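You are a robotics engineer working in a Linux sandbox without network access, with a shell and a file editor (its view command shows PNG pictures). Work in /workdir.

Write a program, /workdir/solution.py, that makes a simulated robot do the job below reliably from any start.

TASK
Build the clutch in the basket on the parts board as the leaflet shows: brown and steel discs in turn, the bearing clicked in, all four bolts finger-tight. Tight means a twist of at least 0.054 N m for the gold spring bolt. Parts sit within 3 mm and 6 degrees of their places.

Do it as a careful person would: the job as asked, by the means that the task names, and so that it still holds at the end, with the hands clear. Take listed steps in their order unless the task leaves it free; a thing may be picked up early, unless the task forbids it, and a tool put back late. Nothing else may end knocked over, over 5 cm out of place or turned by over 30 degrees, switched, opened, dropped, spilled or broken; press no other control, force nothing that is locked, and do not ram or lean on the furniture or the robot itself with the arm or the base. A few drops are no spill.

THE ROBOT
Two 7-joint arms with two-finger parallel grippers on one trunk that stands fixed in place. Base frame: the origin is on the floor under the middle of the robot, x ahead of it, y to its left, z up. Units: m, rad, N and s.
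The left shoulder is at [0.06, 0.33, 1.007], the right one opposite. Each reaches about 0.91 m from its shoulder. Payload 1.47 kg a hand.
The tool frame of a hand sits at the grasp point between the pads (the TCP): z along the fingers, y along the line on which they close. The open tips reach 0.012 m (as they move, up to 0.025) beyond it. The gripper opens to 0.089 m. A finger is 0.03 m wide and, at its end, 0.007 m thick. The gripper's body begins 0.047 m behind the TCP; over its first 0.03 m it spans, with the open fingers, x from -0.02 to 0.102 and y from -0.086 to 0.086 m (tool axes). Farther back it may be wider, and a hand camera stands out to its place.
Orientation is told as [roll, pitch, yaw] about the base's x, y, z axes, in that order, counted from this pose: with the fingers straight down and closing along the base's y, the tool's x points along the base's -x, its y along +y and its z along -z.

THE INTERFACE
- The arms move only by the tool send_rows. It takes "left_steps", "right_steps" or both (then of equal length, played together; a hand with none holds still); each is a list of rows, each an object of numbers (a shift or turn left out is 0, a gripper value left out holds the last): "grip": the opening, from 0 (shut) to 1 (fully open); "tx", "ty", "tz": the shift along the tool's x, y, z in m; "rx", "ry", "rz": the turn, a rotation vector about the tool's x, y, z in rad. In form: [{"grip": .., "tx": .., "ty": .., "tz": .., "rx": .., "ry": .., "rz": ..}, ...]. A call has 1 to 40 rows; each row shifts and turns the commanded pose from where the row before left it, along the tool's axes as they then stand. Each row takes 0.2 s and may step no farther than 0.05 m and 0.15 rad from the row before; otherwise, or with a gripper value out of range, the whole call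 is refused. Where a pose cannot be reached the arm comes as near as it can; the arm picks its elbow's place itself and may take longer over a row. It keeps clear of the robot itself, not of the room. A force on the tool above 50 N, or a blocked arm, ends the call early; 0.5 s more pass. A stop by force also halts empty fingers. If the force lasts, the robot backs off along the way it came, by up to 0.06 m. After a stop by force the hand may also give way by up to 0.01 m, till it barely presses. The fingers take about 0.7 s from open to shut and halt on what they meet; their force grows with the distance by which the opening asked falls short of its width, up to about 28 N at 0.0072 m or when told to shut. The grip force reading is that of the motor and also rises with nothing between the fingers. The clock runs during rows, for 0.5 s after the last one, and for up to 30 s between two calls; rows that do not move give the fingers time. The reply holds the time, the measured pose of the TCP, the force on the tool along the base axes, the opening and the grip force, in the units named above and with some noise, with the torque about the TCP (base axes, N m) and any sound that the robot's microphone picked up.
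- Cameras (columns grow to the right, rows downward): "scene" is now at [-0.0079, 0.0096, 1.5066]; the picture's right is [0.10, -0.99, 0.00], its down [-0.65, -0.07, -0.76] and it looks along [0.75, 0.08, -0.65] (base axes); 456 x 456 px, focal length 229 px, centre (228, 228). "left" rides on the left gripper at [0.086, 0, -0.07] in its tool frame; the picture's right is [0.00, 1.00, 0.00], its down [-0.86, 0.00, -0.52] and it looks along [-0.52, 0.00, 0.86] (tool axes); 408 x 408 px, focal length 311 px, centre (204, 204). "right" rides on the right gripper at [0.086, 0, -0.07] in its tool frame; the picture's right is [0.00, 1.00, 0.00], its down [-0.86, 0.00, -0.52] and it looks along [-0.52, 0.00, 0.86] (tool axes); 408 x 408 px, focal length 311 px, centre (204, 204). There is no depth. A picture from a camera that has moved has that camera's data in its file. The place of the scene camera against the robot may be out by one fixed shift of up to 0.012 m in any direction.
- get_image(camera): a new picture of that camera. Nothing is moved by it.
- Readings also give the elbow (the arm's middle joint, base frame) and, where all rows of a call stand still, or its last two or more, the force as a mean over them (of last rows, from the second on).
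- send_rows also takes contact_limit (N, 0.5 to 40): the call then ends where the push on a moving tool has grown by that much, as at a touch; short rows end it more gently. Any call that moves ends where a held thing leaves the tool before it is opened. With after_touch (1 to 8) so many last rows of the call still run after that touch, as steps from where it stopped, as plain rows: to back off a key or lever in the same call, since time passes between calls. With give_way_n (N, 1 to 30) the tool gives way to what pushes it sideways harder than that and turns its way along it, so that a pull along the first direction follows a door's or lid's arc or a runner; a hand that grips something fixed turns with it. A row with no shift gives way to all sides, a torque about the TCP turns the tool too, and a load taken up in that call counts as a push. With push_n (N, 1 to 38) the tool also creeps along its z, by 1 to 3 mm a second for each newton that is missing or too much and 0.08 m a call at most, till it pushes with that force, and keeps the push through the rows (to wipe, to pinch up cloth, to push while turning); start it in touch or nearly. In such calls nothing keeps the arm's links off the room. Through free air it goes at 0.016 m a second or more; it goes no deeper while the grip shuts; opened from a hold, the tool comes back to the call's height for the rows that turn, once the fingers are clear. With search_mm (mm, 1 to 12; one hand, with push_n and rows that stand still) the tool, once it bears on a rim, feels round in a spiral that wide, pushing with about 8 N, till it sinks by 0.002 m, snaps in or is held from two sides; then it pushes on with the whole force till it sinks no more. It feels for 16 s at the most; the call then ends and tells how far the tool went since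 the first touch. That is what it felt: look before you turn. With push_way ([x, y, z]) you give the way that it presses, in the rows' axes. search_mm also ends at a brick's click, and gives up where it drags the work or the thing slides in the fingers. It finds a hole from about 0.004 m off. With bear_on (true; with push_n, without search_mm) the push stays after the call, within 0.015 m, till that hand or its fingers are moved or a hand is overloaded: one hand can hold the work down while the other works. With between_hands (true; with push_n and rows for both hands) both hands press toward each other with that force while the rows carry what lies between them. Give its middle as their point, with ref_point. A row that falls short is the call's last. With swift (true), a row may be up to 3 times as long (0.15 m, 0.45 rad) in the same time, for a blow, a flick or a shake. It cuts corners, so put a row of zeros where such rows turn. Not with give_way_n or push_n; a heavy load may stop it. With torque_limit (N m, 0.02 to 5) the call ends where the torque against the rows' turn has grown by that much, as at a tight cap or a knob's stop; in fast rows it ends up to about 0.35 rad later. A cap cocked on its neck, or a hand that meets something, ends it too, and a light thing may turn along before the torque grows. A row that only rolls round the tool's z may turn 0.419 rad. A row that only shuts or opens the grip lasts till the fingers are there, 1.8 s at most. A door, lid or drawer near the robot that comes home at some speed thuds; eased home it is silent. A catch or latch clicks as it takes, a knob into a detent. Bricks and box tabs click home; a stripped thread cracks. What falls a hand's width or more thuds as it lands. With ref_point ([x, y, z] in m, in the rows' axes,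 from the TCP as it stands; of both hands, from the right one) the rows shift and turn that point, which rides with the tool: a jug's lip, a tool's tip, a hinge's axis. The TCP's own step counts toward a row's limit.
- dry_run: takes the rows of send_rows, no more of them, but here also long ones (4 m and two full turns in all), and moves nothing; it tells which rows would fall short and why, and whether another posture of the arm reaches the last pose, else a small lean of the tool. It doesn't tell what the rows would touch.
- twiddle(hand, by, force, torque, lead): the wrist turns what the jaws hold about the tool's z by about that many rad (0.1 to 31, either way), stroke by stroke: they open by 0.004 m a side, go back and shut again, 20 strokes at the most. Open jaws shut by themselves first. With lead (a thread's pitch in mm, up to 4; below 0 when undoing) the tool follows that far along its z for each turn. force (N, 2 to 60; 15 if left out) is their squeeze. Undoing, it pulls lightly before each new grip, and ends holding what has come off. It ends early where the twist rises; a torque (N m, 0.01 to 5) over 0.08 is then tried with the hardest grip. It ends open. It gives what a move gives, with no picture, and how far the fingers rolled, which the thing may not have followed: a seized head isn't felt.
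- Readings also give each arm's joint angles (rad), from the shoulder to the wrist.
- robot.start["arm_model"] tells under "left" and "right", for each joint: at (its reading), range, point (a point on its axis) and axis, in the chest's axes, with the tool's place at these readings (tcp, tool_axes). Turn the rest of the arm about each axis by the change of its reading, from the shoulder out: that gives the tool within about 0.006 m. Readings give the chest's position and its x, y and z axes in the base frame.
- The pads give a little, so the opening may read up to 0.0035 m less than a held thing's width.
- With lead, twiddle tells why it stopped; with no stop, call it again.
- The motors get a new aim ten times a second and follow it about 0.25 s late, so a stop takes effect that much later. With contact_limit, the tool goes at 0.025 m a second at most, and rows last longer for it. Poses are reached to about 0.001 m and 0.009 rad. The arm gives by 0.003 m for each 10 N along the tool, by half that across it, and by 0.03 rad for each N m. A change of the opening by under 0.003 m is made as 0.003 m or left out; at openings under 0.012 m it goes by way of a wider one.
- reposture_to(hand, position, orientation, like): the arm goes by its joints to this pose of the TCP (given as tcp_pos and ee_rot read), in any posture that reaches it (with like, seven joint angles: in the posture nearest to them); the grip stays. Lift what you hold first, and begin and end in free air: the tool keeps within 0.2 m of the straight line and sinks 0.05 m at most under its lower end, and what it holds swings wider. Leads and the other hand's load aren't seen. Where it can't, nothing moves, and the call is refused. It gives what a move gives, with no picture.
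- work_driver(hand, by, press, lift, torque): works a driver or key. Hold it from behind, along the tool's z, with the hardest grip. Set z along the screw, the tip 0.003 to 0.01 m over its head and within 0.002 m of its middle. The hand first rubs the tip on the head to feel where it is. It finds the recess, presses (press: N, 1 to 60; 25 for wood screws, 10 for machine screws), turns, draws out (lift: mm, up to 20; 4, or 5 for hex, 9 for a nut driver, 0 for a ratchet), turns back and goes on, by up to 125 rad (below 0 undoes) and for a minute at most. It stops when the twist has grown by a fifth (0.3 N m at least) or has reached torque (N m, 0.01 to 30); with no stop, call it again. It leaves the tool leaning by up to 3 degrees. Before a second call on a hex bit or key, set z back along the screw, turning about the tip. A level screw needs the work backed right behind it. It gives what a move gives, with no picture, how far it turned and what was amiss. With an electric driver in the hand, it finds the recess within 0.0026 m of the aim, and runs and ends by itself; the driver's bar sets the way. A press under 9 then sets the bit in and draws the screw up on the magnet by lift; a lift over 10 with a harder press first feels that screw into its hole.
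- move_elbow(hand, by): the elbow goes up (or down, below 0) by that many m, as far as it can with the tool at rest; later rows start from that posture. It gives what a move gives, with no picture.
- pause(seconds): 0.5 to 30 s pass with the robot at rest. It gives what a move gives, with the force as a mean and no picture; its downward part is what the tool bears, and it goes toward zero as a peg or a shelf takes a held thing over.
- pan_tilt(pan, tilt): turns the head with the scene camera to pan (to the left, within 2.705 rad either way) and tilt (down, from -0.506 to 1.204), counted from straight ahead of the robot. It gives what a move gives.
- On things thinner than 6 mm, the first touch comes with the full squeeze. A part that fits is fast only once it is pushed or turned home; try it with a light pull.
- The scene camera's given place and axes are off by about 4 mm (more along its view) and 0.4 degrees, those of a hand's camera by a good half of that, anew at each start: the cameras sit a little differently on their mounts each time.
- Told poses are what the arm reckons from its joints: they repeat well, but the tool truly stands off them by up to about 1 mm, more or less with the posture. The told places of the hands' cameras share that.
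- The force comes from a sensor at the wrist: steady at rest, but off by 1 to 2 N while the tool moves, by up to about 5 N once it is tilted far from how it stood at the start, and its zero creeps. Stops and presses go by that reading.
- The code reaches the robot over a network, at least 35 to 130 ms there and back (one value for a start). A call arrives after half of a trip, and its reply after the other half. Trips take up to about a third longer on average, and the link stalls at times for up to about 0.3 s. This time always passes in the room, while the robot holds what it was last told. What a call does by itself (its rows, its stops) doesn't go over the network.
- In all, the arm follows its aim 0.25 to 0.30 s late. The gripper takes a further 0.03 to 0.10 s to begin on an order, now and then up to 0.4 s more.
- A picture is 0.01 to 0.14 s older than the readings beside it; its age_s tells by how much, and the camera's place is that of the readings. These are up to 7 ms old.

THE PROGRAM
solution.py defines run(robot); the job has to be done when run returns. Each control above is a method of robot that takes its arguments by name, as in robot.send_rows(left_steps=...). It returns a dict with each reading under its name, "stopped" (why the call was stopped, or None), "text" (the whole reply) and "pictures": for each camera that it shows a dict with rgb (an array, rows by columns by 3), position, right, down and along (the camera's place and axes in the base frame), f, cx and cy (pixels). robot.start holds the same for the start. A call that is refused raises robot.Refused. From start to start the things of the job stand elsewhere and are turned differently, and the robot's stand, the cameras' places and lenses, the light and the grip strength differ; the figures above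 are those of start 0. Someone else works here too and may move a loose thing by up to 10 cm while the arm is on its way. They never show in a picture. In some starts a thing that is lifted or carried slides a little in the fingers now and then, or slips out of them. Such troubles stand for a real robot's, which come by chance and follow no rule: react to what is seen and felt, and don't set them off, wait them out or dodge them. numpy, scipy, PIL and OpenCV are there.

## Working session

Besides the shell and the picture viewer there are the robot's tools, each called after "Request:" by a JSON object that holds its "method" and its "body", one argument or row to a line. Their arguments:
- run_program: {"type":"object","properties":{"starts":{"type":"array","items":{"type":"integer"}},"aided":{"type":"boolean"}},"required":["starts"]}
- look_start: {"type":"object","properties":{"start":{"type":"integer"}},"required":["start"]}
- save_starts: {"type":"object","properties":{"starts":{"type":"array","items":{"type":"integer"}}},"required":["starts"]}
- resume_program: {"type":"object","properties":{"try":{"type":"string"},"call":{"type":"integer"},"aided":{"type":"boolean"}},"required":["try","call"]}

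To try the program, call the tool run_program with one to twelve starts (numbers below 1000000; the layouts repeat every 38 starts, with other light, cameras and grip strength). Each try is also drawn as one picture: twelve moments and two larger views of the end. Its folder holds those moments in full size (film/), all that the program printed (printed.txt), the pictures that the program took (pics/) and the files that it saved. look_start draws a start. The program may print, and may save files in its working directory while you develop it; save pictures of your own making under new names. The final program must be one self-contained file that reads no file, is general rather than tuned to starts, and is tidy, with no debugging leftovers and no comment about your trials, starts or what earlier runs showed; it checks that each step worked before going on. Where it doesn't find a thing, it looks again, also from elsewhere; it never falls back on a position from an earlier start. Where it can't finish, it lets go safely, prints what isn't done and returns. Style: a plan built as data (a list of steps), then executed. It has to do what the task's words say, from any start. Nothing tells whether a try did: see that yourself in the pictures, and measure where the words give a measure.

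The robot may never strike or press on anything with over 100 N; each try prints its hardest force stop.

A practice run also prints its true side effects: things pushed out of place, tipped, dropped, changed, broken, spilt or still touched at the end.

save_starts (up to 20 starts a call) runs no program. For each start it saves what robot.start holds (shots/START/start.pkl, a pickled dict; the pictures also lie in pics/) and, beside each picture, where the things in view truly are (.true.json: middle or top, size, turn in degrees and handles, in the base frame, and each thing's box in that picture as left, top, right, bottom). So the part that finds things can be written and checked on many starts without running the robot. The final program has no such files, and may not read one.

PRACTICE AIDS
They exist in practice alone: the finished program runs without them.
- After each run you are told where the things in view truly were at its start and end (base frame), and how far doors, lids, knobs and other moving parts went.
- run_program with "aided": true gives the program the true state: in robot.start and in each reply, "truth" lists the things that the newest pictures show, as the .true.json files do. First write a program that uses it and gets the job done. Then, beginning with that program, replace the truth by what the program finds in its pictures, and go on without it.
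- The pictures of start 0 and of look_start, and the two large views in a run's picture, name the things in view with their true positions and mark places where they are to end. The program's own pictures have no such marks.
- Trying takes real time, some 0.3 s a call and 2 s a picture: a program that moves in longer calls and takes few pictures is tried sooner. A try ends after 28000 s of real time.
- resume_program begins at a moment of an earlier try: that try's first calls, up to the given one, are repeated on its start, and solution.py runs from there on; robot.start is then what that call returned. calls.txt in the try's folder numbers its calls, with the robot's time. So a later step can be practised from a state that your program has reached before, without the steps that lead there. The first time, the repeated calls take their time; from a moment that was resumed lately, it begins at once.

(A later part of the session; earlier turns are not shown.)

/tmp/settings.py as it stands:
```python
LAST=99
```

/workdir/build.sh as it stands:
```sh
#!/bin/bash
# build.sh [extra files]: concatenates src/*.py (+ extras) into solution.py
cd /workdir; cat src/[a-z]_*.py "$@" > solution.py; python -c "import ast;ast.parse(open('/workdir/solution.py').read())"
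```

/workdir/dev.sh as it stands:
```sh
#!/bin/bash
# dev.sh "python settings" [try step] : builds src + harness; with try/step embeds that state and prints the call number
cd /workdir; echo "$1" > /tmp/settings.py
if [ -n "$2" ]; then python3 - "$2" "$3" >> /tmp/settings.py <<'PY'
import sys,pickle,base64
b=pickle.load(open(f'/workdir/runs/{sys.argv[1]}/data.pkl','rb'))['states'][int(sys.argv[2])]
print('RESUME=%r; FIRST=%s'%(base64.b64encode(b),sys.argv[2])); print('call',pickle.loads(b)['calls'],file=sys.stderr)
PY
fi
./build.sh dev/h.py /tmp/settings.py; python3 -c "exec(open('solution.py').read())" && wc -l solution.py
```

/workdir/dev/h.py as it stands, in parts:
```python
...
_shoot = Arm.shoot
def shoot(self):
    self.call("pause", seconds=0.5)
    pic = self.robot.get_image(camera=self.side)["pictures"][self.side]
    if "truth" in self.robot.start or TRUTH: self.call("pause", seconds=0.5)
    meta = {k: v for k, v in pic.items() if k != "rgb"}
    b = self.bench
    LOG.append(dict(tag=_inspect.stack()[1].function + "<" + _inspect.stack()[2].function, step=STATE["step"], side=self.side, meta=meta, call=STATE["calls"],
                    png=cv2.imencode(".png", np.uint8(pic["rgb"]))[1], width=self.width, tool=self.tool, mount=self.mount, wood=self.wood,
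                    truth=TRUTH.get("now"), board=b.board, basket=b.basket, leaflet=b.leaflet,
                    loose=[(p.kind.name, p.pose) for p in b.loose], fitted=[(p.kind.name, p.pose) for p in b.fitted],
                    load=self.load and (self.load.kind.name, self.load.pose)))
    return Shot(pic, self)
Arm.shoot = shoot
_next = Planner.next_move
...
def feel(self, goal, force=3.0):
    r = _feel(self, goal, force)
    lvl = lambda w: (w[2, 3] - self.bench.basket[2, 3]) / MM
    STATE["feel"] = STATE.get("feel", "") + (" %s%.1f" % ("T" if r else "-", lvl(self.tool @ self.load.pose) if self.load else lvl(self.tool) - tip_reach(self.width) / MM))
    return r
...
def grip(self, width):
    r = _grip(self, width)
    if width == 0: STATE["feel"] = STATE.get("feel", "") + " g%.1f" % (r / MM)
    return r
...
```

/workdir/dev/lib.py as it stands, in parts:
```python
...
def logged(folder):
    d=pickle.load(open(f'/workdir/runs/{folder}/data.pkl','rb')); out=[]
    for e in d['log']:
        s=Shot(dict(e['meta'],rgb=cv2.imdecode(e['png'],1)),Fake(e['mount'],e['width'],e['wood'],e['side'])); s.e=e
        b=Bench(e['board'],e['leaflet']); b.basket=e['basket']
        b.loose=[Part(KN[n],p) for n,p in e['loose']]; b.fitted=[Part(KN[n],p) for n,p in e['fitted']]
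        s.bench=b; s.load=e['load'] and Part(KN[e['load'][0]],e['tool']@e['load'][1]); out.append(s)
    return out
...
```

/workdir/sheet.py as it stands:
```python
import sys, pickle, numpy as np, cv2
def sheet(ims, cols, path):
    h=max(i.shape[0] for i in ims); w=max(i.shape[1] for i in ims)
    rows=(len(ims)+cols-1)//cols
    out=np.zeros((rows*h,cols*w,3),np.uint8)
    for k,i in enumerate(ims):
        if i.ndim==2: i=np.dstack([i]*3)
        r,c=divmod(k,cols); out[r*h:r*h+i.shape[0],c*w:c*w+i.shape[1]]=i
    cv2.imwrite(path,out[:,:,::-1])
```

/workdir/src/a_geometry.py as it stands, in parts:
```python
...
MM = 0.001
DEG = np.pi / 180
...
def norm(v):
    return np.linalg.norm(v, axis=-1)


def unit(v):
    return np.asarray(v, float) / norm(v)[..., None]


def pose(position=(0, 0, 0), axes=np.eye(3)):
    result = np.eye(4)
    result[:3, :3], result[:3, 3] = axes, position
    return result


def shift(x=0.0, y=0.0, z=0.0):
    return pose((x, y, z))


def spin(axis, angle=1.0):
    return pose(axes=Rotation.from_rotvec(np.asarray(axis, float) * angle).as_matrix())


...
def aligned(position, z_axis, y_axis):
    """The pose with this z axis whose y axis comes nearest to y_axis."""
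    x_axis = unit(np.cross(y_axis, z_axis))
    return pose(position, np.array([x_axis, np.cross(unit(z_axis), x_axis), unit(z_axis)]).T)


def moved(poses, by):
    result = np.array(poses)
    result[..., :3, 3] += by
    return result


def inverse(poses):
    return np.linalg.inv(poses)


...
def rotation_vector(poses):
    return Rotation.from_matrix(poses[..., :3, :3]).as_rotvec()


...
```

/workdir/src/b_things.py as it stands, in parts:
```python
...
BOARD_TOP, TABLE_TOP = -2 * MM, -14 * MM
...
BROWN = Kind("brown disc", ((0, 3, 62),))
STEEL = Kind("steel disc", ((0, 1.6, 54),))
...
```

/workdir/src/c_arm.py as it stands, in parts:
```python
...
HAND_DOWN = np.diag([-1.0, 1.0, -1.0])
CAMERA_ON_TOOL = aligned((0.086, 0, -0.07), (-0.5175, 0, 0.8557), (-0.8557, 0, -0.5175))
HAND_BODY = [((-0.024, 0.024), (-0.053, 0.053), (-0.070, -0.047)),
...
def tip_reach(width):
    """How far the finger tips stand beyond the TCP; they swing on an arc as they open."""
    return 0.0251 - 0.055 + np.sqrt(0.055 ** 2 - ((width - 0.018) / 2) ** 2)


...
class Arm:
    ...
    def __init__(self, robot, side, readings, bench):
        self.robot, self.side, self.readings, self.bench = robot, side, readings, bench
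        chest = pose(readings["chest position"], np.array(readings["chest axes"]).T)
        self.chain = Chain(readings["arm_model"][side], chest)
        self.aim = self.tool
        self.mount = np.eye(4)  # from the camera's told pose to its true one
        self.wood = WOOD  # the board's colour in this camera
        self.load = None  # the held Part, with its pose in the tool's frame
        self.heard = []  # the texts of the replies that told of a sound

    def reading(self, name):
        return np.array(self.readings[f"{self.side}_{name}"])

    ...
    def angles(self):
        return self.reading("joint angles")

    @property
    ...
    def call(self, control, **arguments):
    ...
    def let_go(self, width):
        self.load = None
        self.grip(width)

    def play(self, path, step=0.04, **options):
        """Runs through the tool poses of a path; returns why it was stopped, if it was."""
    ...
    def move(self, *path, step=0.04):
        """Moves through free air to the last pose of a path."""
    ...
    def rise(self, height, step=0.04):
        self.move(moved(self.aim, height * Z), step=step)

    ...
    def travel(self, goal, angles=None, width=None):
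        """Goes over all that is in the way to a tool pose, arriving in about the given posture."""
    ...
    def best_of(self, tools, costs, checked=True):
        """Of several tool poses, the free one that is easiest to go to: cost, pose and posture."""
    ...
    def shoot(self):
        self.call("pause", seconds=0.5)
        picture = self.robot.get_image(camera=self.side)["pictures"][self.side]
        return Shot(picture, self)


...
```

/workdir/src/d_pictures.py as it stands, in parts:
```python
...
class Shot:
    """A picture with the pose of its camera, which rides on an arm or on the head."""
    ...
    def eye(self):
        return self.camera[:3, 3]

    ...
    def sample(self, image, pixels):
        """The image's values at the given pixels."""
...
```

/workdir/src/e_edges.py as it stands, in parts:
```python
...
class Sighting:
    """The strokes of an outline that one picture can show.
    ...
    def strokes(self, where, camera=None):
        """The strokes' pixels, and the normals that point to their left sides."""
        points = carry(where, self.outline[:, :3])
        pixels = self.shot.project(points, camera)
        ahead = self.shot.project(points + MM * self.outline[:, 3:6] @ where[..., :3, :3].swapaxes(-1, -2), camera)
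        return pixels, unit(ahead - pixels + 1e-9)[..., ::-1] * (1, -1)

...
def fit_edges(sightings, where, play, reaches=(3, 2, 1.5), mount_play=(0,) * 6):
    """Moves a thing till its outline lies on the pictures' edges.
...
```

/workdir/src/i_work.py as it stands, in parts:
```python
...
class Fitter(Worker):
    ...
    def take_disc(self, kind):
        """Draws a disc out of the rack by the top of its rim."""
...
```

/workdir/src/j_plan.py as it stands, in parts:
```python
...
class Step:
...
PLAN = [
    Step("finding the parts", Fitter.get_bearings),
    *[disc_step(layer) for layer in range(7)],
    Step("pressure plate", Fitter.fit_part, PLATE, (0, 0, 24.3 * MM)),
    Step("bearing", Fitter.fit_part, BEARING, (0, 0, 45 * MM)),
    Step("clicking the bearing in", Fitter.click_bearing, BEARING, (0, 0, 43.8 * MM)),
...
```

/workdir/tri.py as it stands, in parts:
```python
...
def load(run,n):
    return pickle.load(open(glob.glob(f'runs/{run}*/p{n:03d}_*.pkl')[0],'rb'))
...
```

View /tmp/v.png

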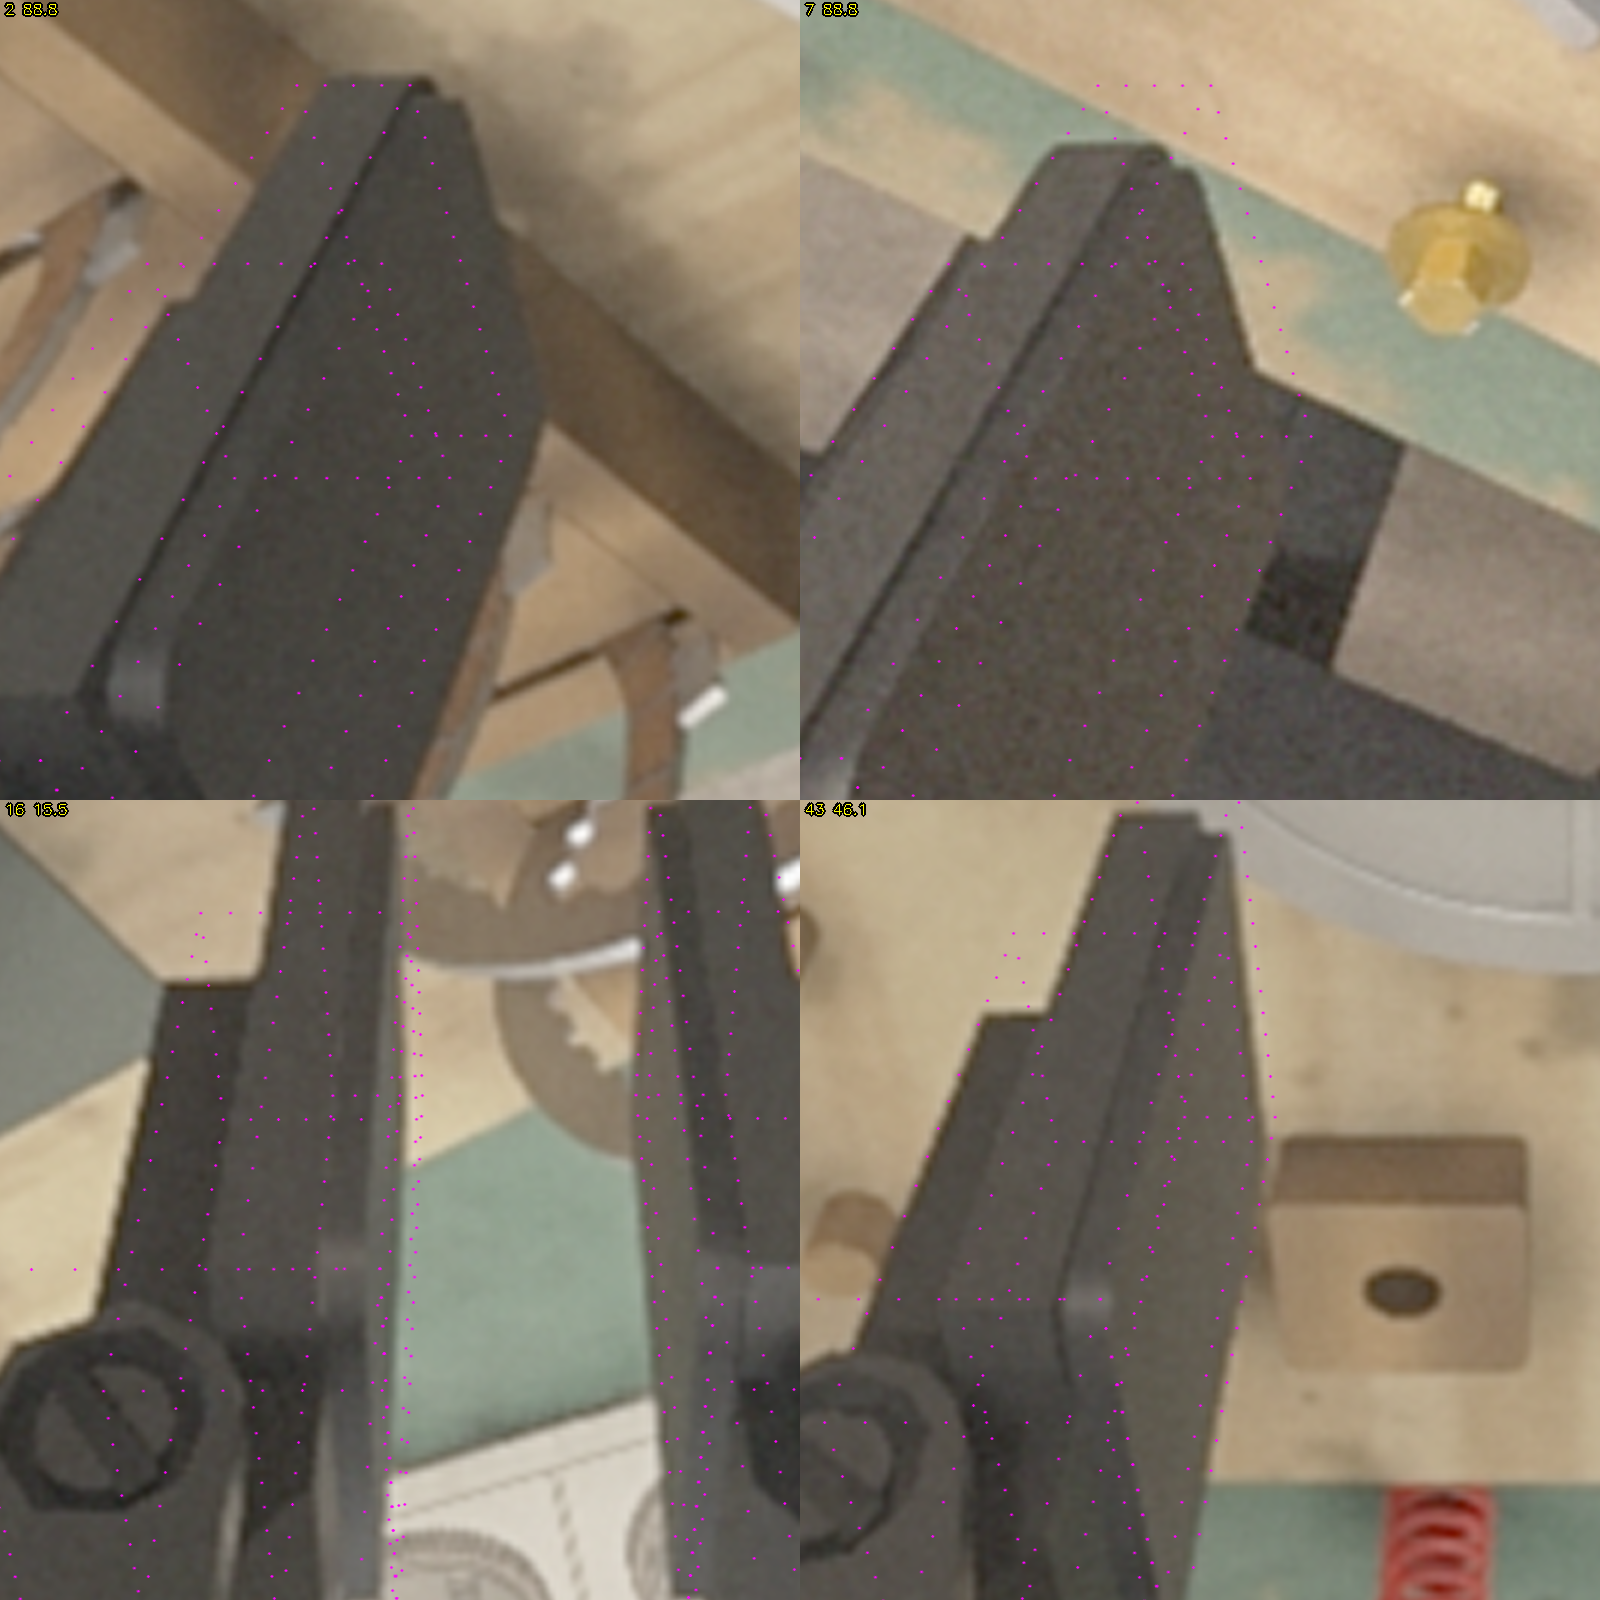

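```bash
cd /workdir && cat > dev/t24.py <<'EOF'
exec(open('/workdir/dev/lib.py').read())
def line(a,b,pol,n=8):
    a,b=np.array(a),np.array(b); return np.column_stack([a+(b-a)*((np.arange(n)+.5)/n)[:,None],np.tile(unit(b-a),(n,1)),[pol]*n])
def finger_outline(w):
    tip=tip_reach(w); out=[]
    for s in (-1,1):
        i=s*w/2; o=s*(w/2+7*MM)
        out+=[line((.015,o,tip-.010),(.015,o,tip-.001),-s),line((.015,o-s*MM,tip),(.015,i+s*2.5*MM,tip),-s,6),
              line((.012,i,tip-MM),(-.012,i,tip-MM),-s,12),line((-.014,i,tip-.004),(-.014,i,tip-.03),-s,12)]
    return np.vstack(out)
def fit(shots,tools,widths,play=(2,2,0.01,0,0,0)):
    sg=[]
    for s,t,w in zip(shots,tools,widths):
        s=copy.copy(s); s.told=inverse(t)@s.told; s.free=np.ones_like(s.free)
        sg.append(Sighting(s,finger_outline(w),np.eye(4),None))
    return fit_edges(sg,np.eye(4),play,(6,4,3,2)),sg
if __name__=='__main__':
  for f in ('028_start2','028_start10','028_start7','028_start20'):
    S=logged(f)
    for side in ('left','right'):
        A=[s for s in S if s.e['side']==side]; m=A[-1].arm.mount
        for s in A: s.arm.mount=m
        (w,share,_),sg=fit(A[:5],[s.e['tool'] for s in A[:5]],[s.e['width'] for s in A[:5]])
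        print(f,side,'cal',np.round(w[:3,3]/MM,2),'%.2f'%share,'mount',np.round(m[:3,3]/MM,1),np.round(rotation_vector(m)/DEG,2))
        R=np.array([[s.e['width']/MM,*(r[0][:3,3]/MM),r[1]] for s in A[5:] for r in [fit([s],[s.e['tool']],[s.e['width']])[0]]])
        for lo,hi in ((0,5),(5,13),(13,20),(20,30),(30,50),(50,90)):
            k=(R[:,0]>lo)&(R[:,0]<hi) if len(R) else np.zeros(0,bool)
            if k.any(): print('    w',lo,hi,k.sum(),np.round(np.median(R[k,1:],0),2),np.round(R[k,1:3].std(0),2))
EOF
python3 dev/t24.py
```

```text
028_start2 left cal [-1.56  0.1   0.  ] 0.26 mount [-1.6  1.4 -2.1] [-0.11 -0.06  0.08]
    w 0 5 7 [-1.35  0.12 -0.    0.57] [0.51 0.27]
    w 13 20 9 [-1.8  -0.82 -0.    0.58] [0.61 0.75]
    w 20 30 4 [-1.15  0.28 -0.    0.58] [0.4  0.82]
    w 30 50 4 [-1.16  0.39 -0.    0.55] [0.58 0.43]
    w 50 90 28 [-0.3  -0.21 -0.    0.33] [0.75 0.69]
028_start2 right cal [ 0.01 -0.5   0.  ] 0.19 mount [ 0.9 -1.1  1.4] [ 0.11 -0.24 -0.13]
    w 5 13 4 [-2.11  0.54 -0.    0.59] [0.13 0.09]
    w 13 20 7 [-1.87  0.53 -0.    0.59] [0.32 0.26]
    w 20 30 9 [-0.63  0.64 -0.    0.49] [1.21 0.63]
    w 30 50 2 [-1.31  0.65 -0.    0.47] [1.34 0.14]
    w 50 90 39 [-0.05  0.33 -0.    0.32] [0.63 0.58]
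028_start10 left cal [-1.28 -0.05 -0.  ] 0.27 mount [-2.8  1.6  2.4] [ 0.06 -0.23 -0.08]
    w 0 5 7 [-0.84  0.11 -0.    0.41] [1.15 0.25]
    w 13 20 11 [-0.67 -0.27 -0.    0.58] [0.83 0.53]
    w 20 30 6 [-0.99  0.73 -0.    0.57] [0.43 0.3 ]
    w 30 50 4 [-1.    0.12 -0.    0.51] [0.76 1.21]
    w 50 90 56 [ 0.49  0.26 -0.    0.36] [0.85 0.88]
028_start10 right cal [ 0.61  0.17 -0.  ] 0.28 mount [-1.3  0.9  0. ] [0.1  0.05 0.14]
    w 50 90 1 [-0.15  0.77 -0.    0.33] [0. 0.]
028_start7 left cal [-1.17  0.21  0.  ] 0.27 mount [ 1.1 -1.2  0.8] [ 0.02 -0.08 -0.05]
    w 0 5 7 [-0.52 -0.44  0.    0.61] [0.28 0.17]
    w 5 13 1 [-0.83  0.21 -0.    0.55] [0. 0.]
    w 13 20 10 [-2.02 -0.47 -0.    0.72] [0.52 0.49]
    w 20 30 6 [-0.59  0.49 -0.    0.7 ] [0.58 0.33]
    w 30 50 2 [-0.49  0.36 -0.    0.64] [0.06 0.14]
    w 50 90 26 [ 0.03  0.96 -0.    0.4 ] [0.81 0.62]
028_start7 right cal [-1.12  0.45  0.  ] 0.27 mount [ 0.5  1.1 -2. ] [-0.25 -0.07 -0.06]
    w 13 20 1 [-0.27 -0.63  0.    0.58] [0. 0.]
    w 20 30 1 [-0.05 -0.11 -0.    0.47] [0. 0.]
    w 30 50 3 [-0.18 -0.14 -0.    0.61] [0.17 0.25]
    w 50 90 17 [ 0.01  0.28 -0.    0.36] [0.85 0.74]
028_start20 left cal [-0.86 -0.29 -0.  ] 0.26 mount [-1.3  2.3 -3.6] [ 0.04 -0.04 -0.02]
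    w 0 5 5 [-1.69 -0.08 -0.    0.5 ] [0.77 0.27]
    w 13 20 9 [-0.65 -0.65 -0.    0.76] [0.48 0.07]
    w 50 90 7 [ 0.46 -0.26 -0.    0.39] [0.46 0.69]
028_start20 right cal [-0.25  0.06 -0.  ] 0.22 mount [ 1.7 -0.4 -0.9] [ 0.05  0.01 -0.04]
    w 50 90 6 [-0.89  0.04 -0.    0.55] [0.31 0.35]
```

```bash
cd /workdir && cat > dev/t25.py <<'EOF'
exec(open('/workdir/dev/t24.py').read().split("if __name__")[0])
def segs(w):
    tip=tip_reach(w); out=[]
    for s in (-1,1):
        i=s*w/2; o=s*(w/2+7*MM)
        out+=[line((.015,o,tip-.010),(.015,o,tip-.001),s),line((.015,o-s*MM,tip),(.015,i+s*2.5*MM,tip),s,6),
              line((.012,i,tip-MM),(-.012,i,tip-MM),s,12),line((-.014,i,tip-.004),(-.014,i,tip-.03),s,12)]
    return out
def offs(s):
    t=s.e['tool']; s=copy.copy(s); s.told=inverse(t)@s.told; s.free=np.ones_like(s.free); r=[]
    for o in segs(s.e['width']):
        g=Sighting(s,o,np.eye(4),None); px,n=g.strokes(np.eye(4)); d=np.arange(-8,8.01,.1)
        v=s.sample(s.layers[...,0],px+(d[:,None,None]+.8)*n)-s.sample(s.layers[...,0],px+(d[:,None,None]-.8)*n)
        v=(v*o[:,6]).mean(1); k=np.abs(v).argmax(); r.append((d[k]*o[0,6],v[k]))
    return np.array(r)
for f in ('028_start2','028_start10','028_start7','028_start20'):
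    S=logged(f)
    for side in ('left','right'):
        A=[s for s in S if s.e['side']==side]; m=A[-1].arm.mount
        for s in A: s.arm.mount=m
        R=np.array([offs(s) for s in A]); W=np.array([s.e['width']/MM for s in A])
        for lo,hi in ((0,5),(13,17),(25,28),(40,50),(85,90)):
            k=(W>lo)&(W<hi)
            if k.any(): print(f[-7:],side[0],lo,str(k.sum()).rjust(2),np.round(np.median(R[k,:,0],0),1),np.round(np.median(np.abs(R[k,:,0]-np.median(R[k,:,0],0)),0),1),np.round(np.median(R[k,:,1],0),1) if side=='left' and f[-2:]=='t2' else '')
EOF
python3 dev/t25.py
```

```text
_start2 l 0  7 [ 0.7  2.9  3.5 -3.5  0.8  3.1 -0.6 -0.3] [0.5 1.  2.  2.6 0.9 0.9 1.9 0.8] [-0.3 -0.4  0.1  0.2 -0.4 -0.5  0.1 -0.2]
_start2 l 13  7 [-2.2  3.9  3.1  3.   2.5  4.3 -1.6 -2.2] [0.3 0.5 0.4 0.3 0.3 0.3 0.4 0.2] [-0.4 -0.3 -0.3 -0.3 -0.3 -0.5 -0.3 -0.4]
_start2 l 25  4 [ 1.   2.6 -0.6 -0.9 -1.9  2.7  2.   1.3] [1.3 0.7 0.7 0.9 0.9 0.6 0.4 0.7] [-0.5 -0.5 -0.4 -0.3 -0.4 -0.5 -0.3 -0.3]
_start2 l 40  1 [ 0.3  6.   1.6  0.1  1.3  6.   0.5 -1.1] [0. 0. 0. 0. 0. 0. 0. 0.] [-0.4 -0.4 -0.4 -0.2 -0.4 -0.5 -0.5 -0.5]
_start2 l 85 33 [-0.6  5.   1.8 -0.7 -0.2  5.7  1.6 -1.9] [1.5 1.1 1.7 1.6 1.8 1.  1.6 1.3] [-0.3 -0.5 -0.4 -0.3 -0.3 -0.5 -0.5 -0.4]
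_start2 r 13  5 [ 1.5  4.  -0.8 -1.5 -2.4  3.4  2.7  2.2] [0.3 0.6 0.2 0.2 0.  1.3 0.1 0.1] 
_start2 r 25  8 [-0.3  4.1 -0.2 -0.6 -1.7  3.6  2.   1.2] [1.4 0.9 1.2 1.  1.4 2.  1.1 1.2] 
_start2 r 85 44 [-0.1  5.9  1.9 -1.9 -2.5  6.3  3.8  0.9] [1.  0.7 1.2 0.8 1.5 0.8 1.  1.3] 
start10 l 0  7 [ 0.   0.6 -2.8 -5.4  2.2  5.4 -1.4 -0.5] [0.3 2.5 1.3 1.5 0.3 1.3 1.9 0.3] 
start10 l 13  7 [-2.2  1.4  2.8  2.4  1.1  1.4 -0.7 -0.8] [0.5 0.1 0.3 0.3 0.1 0.1 0.2 0.2] 
start10 l 25  6 [ 2.8  2.3 -1.7 -2.3 -3.2  1.7  3.2  3.2] [0.5 0.4 0.6 0.6 0.3 0.3 0.4 0.6] 
start10 l 40  1 [-3.2  3.3  3.8  2.9  2.1  3.  -1.4 -2.1] [0. 0. 0. 0. 0. 0. 0. 0.] 
start10 l 85 61 [-0.6  4.5  1.3 -0.4 -2.2  3.7  2.5  0.7] [2.6 1.5 2.  2.6 2.4 1.5 2.2 2.3] 
start10 r 85  6 [-0.8  3.9  1.  -1.1 -3.   4.3  3.4  1.2] [1.7 2.3 1.1 1.5 1.5 1.7 1.4 1.1] 
_start7 l 0  7 [-0.4  1.1 -0.4  0.6  1.3  1.2 -6.8 -7.5] [0.4 0.5 2.2 0.6 0.3 0.5 0.8 0.5] 
_start7 l 13  7 [-1.2  4.7  1.7  1.2  1.4  4.7 -0.7 -1.4] [0.3 0.2 0.3 0.3 0.3 0.2 0.2 0.3] 
_start7 l 25  6 [ 0.7  1.3 -0.9 -1.3 -2.4  1.5  1.6  1.5] [1.  0.7 0.6 0.9 0.4 0.7 0.4 0.2] 
_start7 l 85 31 [ 0.3  3.8 -0.5 -2.1 -4.3  3.6  3.3  2. ] [1.3 1.  0.7 1.3 0.6 1.1 0.8 0.5] 
_start7 r 25  1 [-1.3  0.6  0.7  0.5 -1.5 -0.   0.8  1. ] [0. 0. 0. 0. 0. 0. 0. 0.] 
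_start7 r 40  1 [-2.3  0.4  1.2  0.8 -1.1 -0.  -0.3  0.1] [0. 0. 0. 0. 0. 0. 0. 0.] 
_start7 r 85 22 [-2.1  4.   1.1  0.1 -2.4  3.4  1.7  0.4] [1.3 1.2 1.6 1.5 2.  1.5 1.4 1.7] 
start20 l 0  5 [ 0.7  3.7 -1.2 -7.2  2.3  3.6  5.1 -0.4] [0.6 1.8 0.6 0.2 0.5 1.6 0.2 0.2] 
start20 l 13  9 [-2.   1.6  2.5  2.   2.   1.6 -1.  -1.3] [0.2 0.5 0.2 0.1 0.3 0.6 0.2 0.2] 
start20 l 85 12 [-2.3  3.3  2.4  0.8 -1.9  2.1  0.7  0.6] [0.9 0.4 1.  0.9 1.8 0.4 1.4 2. ] 
start20 r 85 11 [-1.2  3.6  0.6 -1.  -0.3  3.1  0.6 -1.2] [1.3 0.8 1.3 0.8 0.8 1.  0.8 0.8] 
```

```bash
cd /workdir && cat > dev/t26.py <<'EOF'
exec(open('/workdir/dev/t25.py').read().split("for f in (")[0])
S=logged('028_start2'); A=[s for s in S if s.e['side']=='left']; m=A[-1].arm.mount
for s in A[:34]:
    s.arm.mount=m
    c=inverse(CAMERA_ON_TOOL)@inverse(s.e['tool'])@s.told
    o1=offs(s)[:,0]; s.e['tool']=s.told@inverse(CAMERA_ON_TOOL)
    print(s.e['tag'][:12].ljust(12),'%.1f'%(s.e['width']/MM),np.round(c[:3,3]/MM,2),np.round(rotation_vector(c)/DEG,2),np.round(offs(s)[:,0],1), s.focal, s.centre)
EOF
python3 dev/t26.py
```

```text
calibrate<ge 88.8 [-0.97  0.1  -0.32] [0.06 0.02 0.11] [-1.6  3.1  1.7  0.5 -2.3  3.4  2.2  0.3] 311.3 [203.5 203.5]
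calibrate<ge 88.8 [ 0.15 -0.48 -0.88] [ 0.02 -0.    0.14] [-1.7  3.1  2.   0.5 -2.3  3.4  2.2  0.4] 311.3 [203.5 203.5]
calibrate<ge 88.8 [ 1.07  0.28 -0.24] [-0.01 -0.03  0.08] [-2.1  3.1  1.2  0.1 -2.3  3.4  2.2 -4.9] 311.3 [203.5 203.5]
calibrate<ge 88.8 [0.81 1.33 0.81] [ 0.05 -0.07  0.08] [-2.   3.1  1.7 -0.3 -2.3  3.4  2.2  0.3] 311.3 [203.5 203.5]
calibrate<ge 88.8 [-0.52  1.44  0.62] [ 0.13 -0.08  0.09] [-1.9  3.1  1.4  0.1 -2.3  3.5  2.3  0.3] 311.3 [203.5 203.5]
take_disc<fi 15.5 [-0.74  0.66  0.28] [ 0.06 -0.01  0.08] [ 0.   2.5  0.8  0.6 -0.9  2.6  1.1  0.8] 311.3 [203.5 203.5]
lay_disc<fit 2.8 [ 0.18  0.51 -1.02] [ 0.11 -0.03  0.02] [ 1.3  2.8  4.7 -0.6  0.6  2.8 -6.5 -6.9] 311.3 [203.5 203.5]
hover_over<l 88.8 [0.94 0.91 0.11] [ 0.04 -0.09  0.05] [-1.6  3.1  1.7  0.1 -1.9  3.4  2.1  0.2] 311.3 [203.5 203.5]
fit_brown<at 88.3 [1.36 0.39 0.12] [ 0.03 -0.09  0.11] [-1.8  3.3  1.7  0.3 -2.2  3.8  2.3  0.3] 311.3 [203.5 203.5]
take_disc<fi 16.0 [-0.79  0.75 -0.3 ] [ 0.13 -0.09  0.04] [ 0.4  2.5  0.6  0.2 -0.4  3.   0.8  0.4] 311.3 [203.5 203.5]
lay_disc<fit 1.5 [ 0.14  0.81 -1.31] [ 0.12 -0.1   0.13] [ 0.9  2.6  4.3 -4.  -8.   2.7 -8.   0.1] 311.3 [203.5 203.5]
hover_over<l 88.8 [0.64 0.58 0.26] [ 0.   -0.05  0.02] [-1.6  3.1  1.4  0.  -2.   3.4  1.8 -0. ] 311.3 [203.5 203.5]
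take_disc<fi 16.4 [-0.96  0.68  0.21] [ 0.06 -0.05  0.07] [ 0.5  2.6  0.3  0.2 -0.4  2.8  0.7  0.3] 311.3 [203.5 203.5]
lay_disc<fit 2.8 [ 0.63  0.18 -1.09] [ 0.13 -0.07  0.01] [ 1.3  2.8  4.7 -0.6  0.6  3.1  0.1 -7.1] 311.3 [203.5 203.5]
hover_over<l 88.8 [ 0.91  0.48 -0.1 ] [ 0.02 -0.01  0.09] [-1.7  3.1  1.7  0.3 -2.2  3.4  2.2  0.3] 311.3 [203.5 203.5]
fit_brown<at 88.8 [-0.37  1.08  0.53] [ 0.03 -0.07  0.04] [-1.7  3.1  1.7  0.2 -2.2  3.4  2.3  0.4] 311.3 [203.5 203.5]
take_disc<fi 15.5 [-1.15  1.17 -0.  ] [0.1  0.05 0.03] [ 0.   2.7  0.9  0.8 -0.9  2.6  1.2  0.9] 311.3 [203.5 203.5]
lay_disc<fit 1.5 [ 0.21  0.51 -0.97] [ 0.04 -0.01  0.08] [ 0.9  2.6 -1.1 -4.  -2.4  2.7 -2.7  0.1] 311.3 [203.5 203.5]
hover_over<l 88.3 [1.19 0.46 0.21] [-0.03 -0.09  0.09] [-1.8  3.5  1.8  0.4 -2.2  3.8  2.3  0.3] 311.3 [203.5 203.5]
take_disc<fi 16.0 [-0.89  0.91 -0.03] [0.07 0.02 0.07] [ 0.   2.5  0.8  0.6 -0.8  2.6  1.2  0.8] 311.3 [203.5 203.5]
lay_disc<fit 2.8 [-0.34 -0.24  0.52] [ 0.16  0.   -0.02] [ 1.1  2.8  4.7 -8.   0.9  3.1  1.9  0.4] 311.3 [203.5 203.5]
hover_over<l 88.8 [-0.41  1.27  0.42] [ 0.1  -0.06  0.02] [-1.7  3.1  1.7  0.1 -2.   3.4  2.3  0.4] 311.3 [203.5 203.5]
fit_brown<at 88.8 [-0.27  1.08  0.54] [ 0.03 -0.05  0.05] [-1.6  3.1  1.7  0.1 -1.9  3.4  2.2  0.3] 311.3 [203.5 203.5]
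take_disc<fi 16.4 [-0.85  0.64 -0.  ] [ 0.11 -0.1   0.11] [ 0.   2.9  0.8  0.4 -0.6  2.8  1.   0.9] 311.3 [203.5 203.5]
lay_disc<fit 1.5 [-0.33  0.27  0.7 ] [ 0.12  0.03 -0.01] [ 0.9  3.  -3.7 -0.7 -0.   2.7  0.1 -3.2] 311.3 [203.5 203.5]
hover_over<l 88.3 [-0.31  1.06  0.49] [ 0.01 -0.07  0.01] [-1.8  3.5  1.9  0.4 -2.3  3.8  2.5  0.6] 311.3 [203.5 203.5]
take_disc<fi 16.0 [-1.05  1.03  0.11] [ 0.06 -0.06  0.03] [-0.1  2.5  0.9  0.5 -0.8  3.   1.2  1. ] 311.3 [203.5 203.5]
lay_disc<fit 2.8 [-0.13 -0.16  0.55] [0.13 0.01 0.06] [ 1.1  2.7  4.7 -7.7  0.9  2.8 -5.   0.4] 311.3 [203.5 203.5]
hover_over<l 88.8 [-0.24  1.21  0.23] [ 0.04 -0.05  0.06] [-1.7  3.1  1.7  0.1 -2.   3.4  2.3  0.4] 311.3 [203.5 203.5]
fit_brown<at 88.8 [-0.27  1.39  0.29] [ 0.05 -0.13  0.11] [-1.7  3.1  1.7  0.1 -2.   3.4  2.3  0.4] 311.3 [203.5 203.5]
look<inspect 88.8 [-0.67  1.39  0.48] [ 0.08 -0.06  0.06] [-1.7  3.1  1.7  0.2 -2.4  3.4  2.2  0.4] 311.3 [203.5 203.5]
look<inspect 88.8 [0.16 0.46 0.87] [-0.03 -0.03 -0.  ] [-1.9  3.1  1.8  0.2 -2.3  3.4  2.   0.3] 311.3 [203.5 203.5]
take<fit_par 46.1 [-0.16  1.31  0.33] [ 0.03 -0.07 -0.04] [-0.3  2.7  0.6  0.  -0.9  3.   0.9  0.2] 311.3 [203.5 203.5]
insert<fit_p 32.3 [0.92 0.55 0.27] [-0.05 -0.    0.04] [ 0.3  2.8 -2.2  0.1 -0.8  2.3  2.6  0.3] 311.3 [203.5 203.5]
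```

```bash
cd /workdir && cat > dev/t27.py <<'EOF'
exec(open('/workdir/dev/lib.py').read())
for f in ('028_start2','028_start10','028_start7','028_start20'):
  S=logged(f)
  for side in ('left','right'):
    A=[s for s in S if s.e['side']==side]
    D=np.array([(s.told@inverse(CAMERA_ON_TOOL)-s.e['tool'])[:3,3]/MM for s in A]); R=np.array([s.e['tool'][:3,:3] for s in A])
    M=np.concatenate([np.tile(np.eye(3),(len(A),1,1)),R],2).reshape(-1,6); x=np.linalg.lstsq(M,D.ravel(),rcond=None)[0]
    rot=np.array([rotation_vector(inverse(s.e['tool'])@s.told@inverse(CAMERA_ON_TOOL))/DEG for s in A])
    print(f,side,len(A),'base',np.round(x[:3],2),'tool',np.round(x[3:],2),'res',np.round((D.ravel()-M@x).reshape(-1,3).std(0),2),'rot',np.round(rot.mean(0),2),np.round(rot.std(0),2))
print(S[0].e['meta'])
EOF
python3 dev/t27.py; cat runs/028_start2/pics/006_left.json
```

```text
028_start2 left 57 base [-0.29 -0.99  0.  ] tool [-0.29 -0.12 -0.23] res [0.17 0.16 0.2 ] rot [0.01 0.04 0.08] [0.05 0.06 0.04]
028_start2 right 66 base [ 0.64 -0.64  0.25] tool [-0.31 -0.18 -0.18] res [0.15 0.17 0.18] rot [0.03 0.03 0.08] [0.04 0.05 0.04]
028_start10 left 89 base [ 0.5  -1.03  0.03] tool [-0.3  -0.01 -0.2 ] res [0.14 0.15 0.13] rot [-0.    0.03 -0.01] [0.04 0.04 0.03]
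028_start10 right 6 base [ 0.95 -0.37  0.43] tool [-0.17  0.1   0.08] res [0.12 0.09 0.15] rot [-0.    0.02 -0.01] [0.03 0.03 0.03]
028_start7 left 57 base [ 0.52 -0.9   0.12] tool [-0.33  0.09 -0.17] res [0.16 0.15 0.17] rot [ 0.04  0.01 -0.04] [0.06 0.06 0.05]
028_start7 right 27 base [ 1.1   0.08 -0.1 ] tool [-0.35  0.05 -0.55] res [0.15 0.12 0.15] rot [ 0.02  0.03 -0.04] [0.09 0.06 0.04]
028_start20 left 26 base [-0.03 -0.86 -0.03] tool [-0.29  0.08 -0.23] res [0.14 0.13 0.14] rot [-0.    0.03 -0.02] [0.04 0.04 0.03]
028_start20 right 11 base [ 0.62 -0.46 -0.26] tool [-0.25 -0.03 -0.59] res [0.11 0.12 0.17] rot [ 0.01  0.04 -0.04] [0.03 0.04 0.03]
{'position': array([0.5736, 0.162 , 0.9545]), 'right': array([0.9185, 0.3954, 0.0018]), 'down': array([ 0.3371, -0.7855,  0.5191]), 'along': array([ 0.2066, -0.4761, -0.8547]), 'f': 311.3, 'cx': 204.0, 'cy': 204.0, 'age_s': 0.018}
{"position": [0.4275, 0.0211, 0.954], "right": [-0.1588, 0.9873, -0.0007], "down": [0.8463, 0.1366, 0.5149], "along": [0.5084, 0.0812, -0.8572], "f": 311.3, "cx": 204.0, "cy": 204.0, "age_s": 0.02}
```

```bash
cd /workdir && cat > dev/t26.py <<'EOF'
exec(open('/workdir/dev/t25.py').read().split("for f in (")[0])
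for f in ('028_start2','028_start10','028_start7','028_start20','027_start2','027_start7'):
  S=logged(f)
  for side in ('left','right'):
    A=[s for s in S if s.e['side']==side]; m=A[-1].arm.mount
    for s in A: s.arm.mount=m; s.e['tool']=s.told@inverse(CAMERA_ON_TOOL)
    o=np.median([offs(s)[:,0] for s in A if s.e['width']>0.0885],0)
    print(f,side,np.round(o,1),'side %.2f up %.2f span %.2f'%((o[0]-o[4]-o[2]+o[6]-o[3]+o[7])/6,(o[1]+o[5])/2,(o[0]+o[4]-o[2]-o[6])/4))
EOF
python3 dev/t26.py
```

```text
028_start2 left [-1.7  3.1  1.7  0.1 -2.2  3.4  2.2  0.3] side 0.20 up 3.25 span -1.95
028_start2 right [-2.2  4.2  2.2  0.1 -2.1  4.4  2.4  0.2] side 0.03 up 4.30 span -2.22
028_start10 left [-1.7  3.8  1.7  0.2 -2.5  2.6  1.9  0.7] side 0.25 up 3.20 span -1.95
028_start10 right [-2.4  3.9  2.2  0.5 -1.5  3.7  1.6 -0.4] side -0.39 up 3.80 span -1.92
028_start7 left [-2.6  2.6  1.3  0.3 -1.9  2.5  0.6 -0.5] side -0.37 up 2.55 span -1.60
028_start7 right [-2.4  3.   1.4  0.2 -2.1  2.6  1.2  0.3] side -0.07 up 2.80 span -1.77
028_start20 left [-1.5  2.9  1.3  0.1 -2.   1.8  0.9  0.6] side 0.12 up 2.35 span -1.42
028_start20 right [-2.6  0.9 -0.1 -0.1 -2.3  0.7 -0.1  0.1] side -0.02 up 0.80 span -1.17
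027_start2 left [-1.4  3.1  1.3 -0.2 -2.6  3.2  2.4  0.7] side 0.56 up 3.12 span -1.92
027_start2 right [-1.9  4.4  2.1 -0.2 -1.9  4.5  2.5  0.3] side 0.15 up 4.45 span -2.10
027_start7 left [-2.7  2.8  1.8  0.5 -2.4  2.7  1.  -0.2] side -0.30 up 2.75 span -1.96
027_start7 right [-2.4  3.   1.4  0.2 -2.3  2.7  1.3  0.4] side -0.01 up 2.85 span -1.84
```

```bash
cd /workdir && python3 - <<'EOF'
def edit(p,pairs):
    s=open(p).read()
    for a,b in pairs:
        assert s.count(a)==1,(p,a,s.count(a)); s=s.replace(a,b)
    open(p,'w').write(s)
edit('src/c_arm.py',[("aligned((0.086, 0, -0.07),","aligned((0.0857, 0, -0.0702),"),
("        self.mount = np.eye(4)  # from the camera's told pose to its true one\n","        self.mount = np.eye(4)  # from the camera's told pose to its true one\n        self.offsets = []  # from the camera's told place to where the TCP's reading puts it\n"),
('''        picture = self.robot.get_image(camera=self.side)["pictures"][self.side]
        return Shot(picture, self)
''','''        self.aim = self.tool
        picture = self.robot.get_image(camera=self.side)["pictures"][self.side]
        self.offsets.append((self.tool @ CAMERA_ON_TOOL)[:3, 3] - picture["position"])
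        return Shot({**picture, "position": picture["position"] + np.mean(self.offsets, 0)}, self)
''')])
edit('dev/h.py',[('''    self.call("pause", seconds=0.5)
    pic = self.robot.get_image(camera=self.side)["pictures"][self.side]
    if "truth" in self.robot.start or TRUTH: self.call("pause", seconds=0.5)
    meta = {k: v for k, v in pic.items() if k != "rgb"}
''','''    aim = self.aim; s = _shoot(self); lag = (self.tool - aim)[:3, 3]
    if "truth" in self.robot.start or TRUTH: self.call("pause", seconds=0.5)
    meta = dict(position=s.told[:3, 3], along=s.told[:3, 2], down=s.told[:3, 1], f=s.focal, cx=s.centre[0] + 0.5, cy=s.centre[1] + 0.5); pic = dict(rgb=s.rgb)
'''),("truth=TRUTH.get(\"now\"),","lag=lag, truth=TRUTH.get(\"now\"),"),("    return Shot(pic, self)\n","    return s\n")])
open('dev/ed.py','w').write('''def edit(p,pairs):
    p='/workdir/'+p; s=open(p).read()
    for a,b in pairs:
        assert s.count(a)==1,(p,a,s.count(a)); s=s.replace(a,b)
    open(p,'w').write(s)
def swap(p,start,end,new):
    p='/workdir/'+p; s=open(p).read(); a=s.index(start); b=s.index(end,a) if end else len(s)
    open(p,'w').write(s[:a]+new+s[b:])
''')
EOF
cat > dev/x1.py <<'EOF'
def tr(word, near):
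    ts=[t for t in TRUTH["now"] if word in t["name"] and "disc" in t["name"]]
    return min(ts,key=lambda t:norm(np.array(t["centre"])-near),default=dict(centre=near,tilt=-1,yaw=0))
def say(arm,word,near,tag):
    arm.shoot(); t=tr(word,near); print("  ",tag,t["centre"],t["tilt"],"w%.1f"%(arm.width/MM),arm.reading("grasp_force"),arm.reading("wrist_force")); return np.array(t["centre"])
def experiment(f, step):
    b=f.bench
    for kind,word,spot in (STEEL,"steel",(0.03,0.38)),(BROWN,"brown",(-0.09,0.38)):
        arm=f.take_disc(kind); c=(b.board@shift(*spot,TABLE_TOP))[:3,3]; middle=arm.load.middle
        tools=np.array([pose(c)@spin(Z,az)@shift(0.054,0,0.006)@spin(Y,30*DEG)@shift(-0.054)@aligned((0,0,0),X,side*Z)@pose(-middle) for az in np.arange(-2,3)*30*DEG for side in (-1,1)])
        _,tool,ang=arm.best_of(tools,0,False); arm.travel(moved(tool,0.03*Z),ang); arm.move(tool); arm.let_go(0.012); arm.move(arm.aim@shift(z=-0.03),step=0.005)
        arm.travel(pose(c+0.09*Z,HAND_DOWN),width=0.02); c=say(arm,word,c,"flat"); floor=b.board[2,3]+TABLE_TOP
        for mode,press in ("A",0.0),("A",0.001),("I",0.0015):
            try:
                w=0.018 if mode=="A" else 0.068
                p=np.array([c[0],c[1]+(0.0489 if mode=="A" else 0),floor+tip_reach(w)])
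                arm.move(pose(p+0.04*Z,HAND_DOWN)); arm.grip(w); arm.move(pose(p+0.008*Z,HAND_DOWN),step=0.015)
                t=arm.feel(pose(p-0.003*Z,HAND_DOWN)); print("  ",mode,"touch",t,"%.1f"%((arm.tool[2,3]-p[2])/MM),arm.reading("wrist_force"))
                if press: arm.play([moved(arm.aim,-press*Z)])
                arm.grip(0 if mode=="A" else 0.083); print("   w%.1f"%(arm.width/MM),arm.reading("grasp_force"),arm.reading("wrist_force"))
                a0=arm.aim; r=arm.play([moved(a0,0.05*Z)],0.01); say(arm,word,c,"lifted %s"%r)
                r=arm.play([moved(a0,0.05*Z+0.08*Y),moved(a0,0.05*Z)]); say(arm,word,c,"shaken %s"%r)
                arm.move(moved(a0,0.005*Z),step=0.015); arm.grip(w-0.006*(mode=="I")); arm.rise(0.06); c=say(arm,word,c,"down")
            except Setback as e: print(e); arm.aim=arm.tool
PLAN[1]=Step("exp",experiment); LAST=1
EOF
./dev.sh "$(cat dev/x1.py)" 028_start2 1
```

```text
1897 solution.pycall 76
```

Request:
{"method": "resume_program", "body": {
  "try": "028_start2",
  "call": 76,
  "aided": true
}}

```text
start 2: the program ran to its end; ended at 341 s after 167 calls; force stops 0; side effects: none; picture: runs/029_start2/film.png
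truly, at the start (base frame, m): brown friction disc middle [0.407, 0.248, 0.81], turned -90.0 degrees; steel clutch disc middle [0.551, 0.248, 0.805], turned -90.0 degrees; brown friction disc middle [0.443, 0.248, 0.81], turned -90.0 degrees; steel clutch disc middle [0.587, 0.248, 0.805], turned -90.0 degrees; brown friction disc middle [0.479, 0.248, 0.81], turned -90.0 degrees; steel clutch disc middle [0.623, 0.248, 0.805], turned -90.0 degrees; brown friction disc middle [0.515, 0.248, 0.81], turned -90.0 degrees; four-cup pressure plate middle [0.585, -0.14, 0.765], turned -90.0 degrees; red clutch spring middle [0.385, -0.159, 0.766], turned -63.0 degrees; red clutch spring middle [0.67, -0.098, 0.754], turned -12.0 degrees; red clutch spring middle [0.464, -0.182, 0.766], turned -179.0 degrees; red clutch spring middle [0.564, -0.33, 0.754], turned 23.0 degrees; black lifter pin middle [0.481, -0.309, 0.761], turned 10.0 degrees; gold spring bolt middle [0.395, 0.034, 0.763], turned 127.0 degrees; gold spring bolt middle [0.72, -0.24, 0.751], turned 67.0 degrees; gold spring bolt middle [0.517, -0.061, 0.763], turned -166.0 degrees
truly, at the end (base frame, m): brown friction disc middle [0.407, 0.248, 0.81], turned -90.0 degrees; steel clutch disc middle [0.553, 0.423, 0.741], turned 39.0 degrees; brown friction disc middle [0.443, 0.248, 0.81], turned -90.0 degrees; steel clutch disc middle [0.587, 0.248, 0.805], turned -90.0 degrees; brown friction disc middle [0.479, 0.248, 0.81], turned -90.0 degrees; steel clutch disc middle [0.623, 0.248, 0.805], turned -90.0 degrees; brown friction disc middle [0.434, 0.423, 0.741], turned 53.0 degrees; four-cup pressure plate middle [0.585, -0.14, 0.765], turned -90.0 degrees; red clutch spring middle [0.385,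 -0.159, 0.766], turned -63.0 degrees; red clutch spring middle [0.464, -0.182, 0.766], turned -179.0 degrees; blue release bearing middle [0.391, -0.315, 0.752], turned 69.0 degrees
   flat [0.553, 0.422, 0.741] 0 w20.0 0.0 [-0.1  0.   0. ]
   A touch True -0.0 [-0.1 -0.1  0.3]
   w0.0 21.6 [0.2 0.  1.7]
   ! 107 send_rows stopped in row 3 (left hand): the held thing left the tool;  
   lifted stopped in row 3 (left hand): the held thing left the tool; the commanded pose is now the measured one [0.553, 0.422, 0.741] 0 w0.0 22.7 [ 0.   0.  -0.1]
   shaken None [0.553, 0.422, 0.741] 0 w0.0 22.5 [-0.2  0.1 -0.1]
   down [0.553, 0.422, 0.741] 0 w18.1 0.0 [0.  0.1 0. ]
   A touch True 0.2 [ 0.  -0.1  0.5]
   w0.0 22.0 [-0.9 -0.4  4.2]
   ! 127 send_rows stopped in row 3 (left hand): the held thing left the tool;  
   lifted stopped in row 3 (left hand): the held thing left the tool; the commanded pose is now the measured one [0.553, 0.423, 0.741] 0 w0.0 22.9 [-0.2 -0.1  0.1]
   shaken None [0.553, 0.423, 0.741] 0 w0.0 22.5 [-0.2  0.   0.1]
   down [0.553, 0.423, 0.741] 0 w18.1 0.1 [-0.1  0.1  0.1]
   I touch True 0.2 [-0.1 -0.2  0.5]
   w82.7 0.1 [-0.1  0.1  0.2]
   lifted None [0.553, 0.423, 0.741] 0 w82.7 0.0 [-0.1  0.  -0.1]
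   shaken None [0.553, 0.423, 0.741] 0 w82.7 0.0 [0.1 0.2 0. ]
   down [0.553, 0.423, 0.741] 0 w61.6 0.1 [ 0.1 -0.1  0. ]
   flat [0.434, 0.423, 0.741] 0 w20.0 0.0 [0.1 0.  0.2]
   A touch True 2.4 [0.  0.  1.1]
   w0.0 22.6 [0.  0.2 0.3]
   lifted None [0.434, 0.422, 0.741] 0 w0.0 22.2 [-0.1  0.1  0. ]
   shaken None [0.434, 0.422, 0.741] 0 w0.0 22.7 [ 0.   0.2 -0.1]
   down [0.434, 0.422, 0.741] 0 w18.1 0.0 [0.  0.  0.1]
   A touch True 2.4 [ 0.  -0.1  1.1]
   w0.0 22.4 [-0.6  0.   2.8]
   ! 209 send_rows stopped in row 3 (left hand): the held thing left the tool;  
   lifted stopped in row 3 (left hand): the held thing left the tool; the commanded pose is now the measured one [0.434, 0.423, 0.741] 0 w0.0 22.9 [0.  0.  0.1]
   shaken None [0.434, 0.423, 0.741] 0 w0.0 22.3 [0.1 0.1 0.2]
   down [0.434, 0.423, 0.741] 0 w18.1 0.1 [ 0.1 -0.1  0.3]
   I touch True -0.2 [-0.2  0.2  1. ]
   w83.2 0.1 [ 0.2 -0.1  0.3]
   lifted None [0.434, 0.423, 0.741] 0 w83.2 0.0 [0.  0.  0.1]
   shaken None [0.434, 0.423, 0.741] 0 w83.2 0.1 [0.2 0.  0.3]
   down [0.434, 0.423, 0.741] 0 w62.4 0.0 [ 0.2 -0.2  0.2]
1 exp  c242 t335  -96.9 g1.5 T-14.0 g0.0 T-13.8 g0.0 T-13.9 -100.9 g2.8 T-11.6 g0.0 T-11.6 g0.0 T-14.1 |
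```

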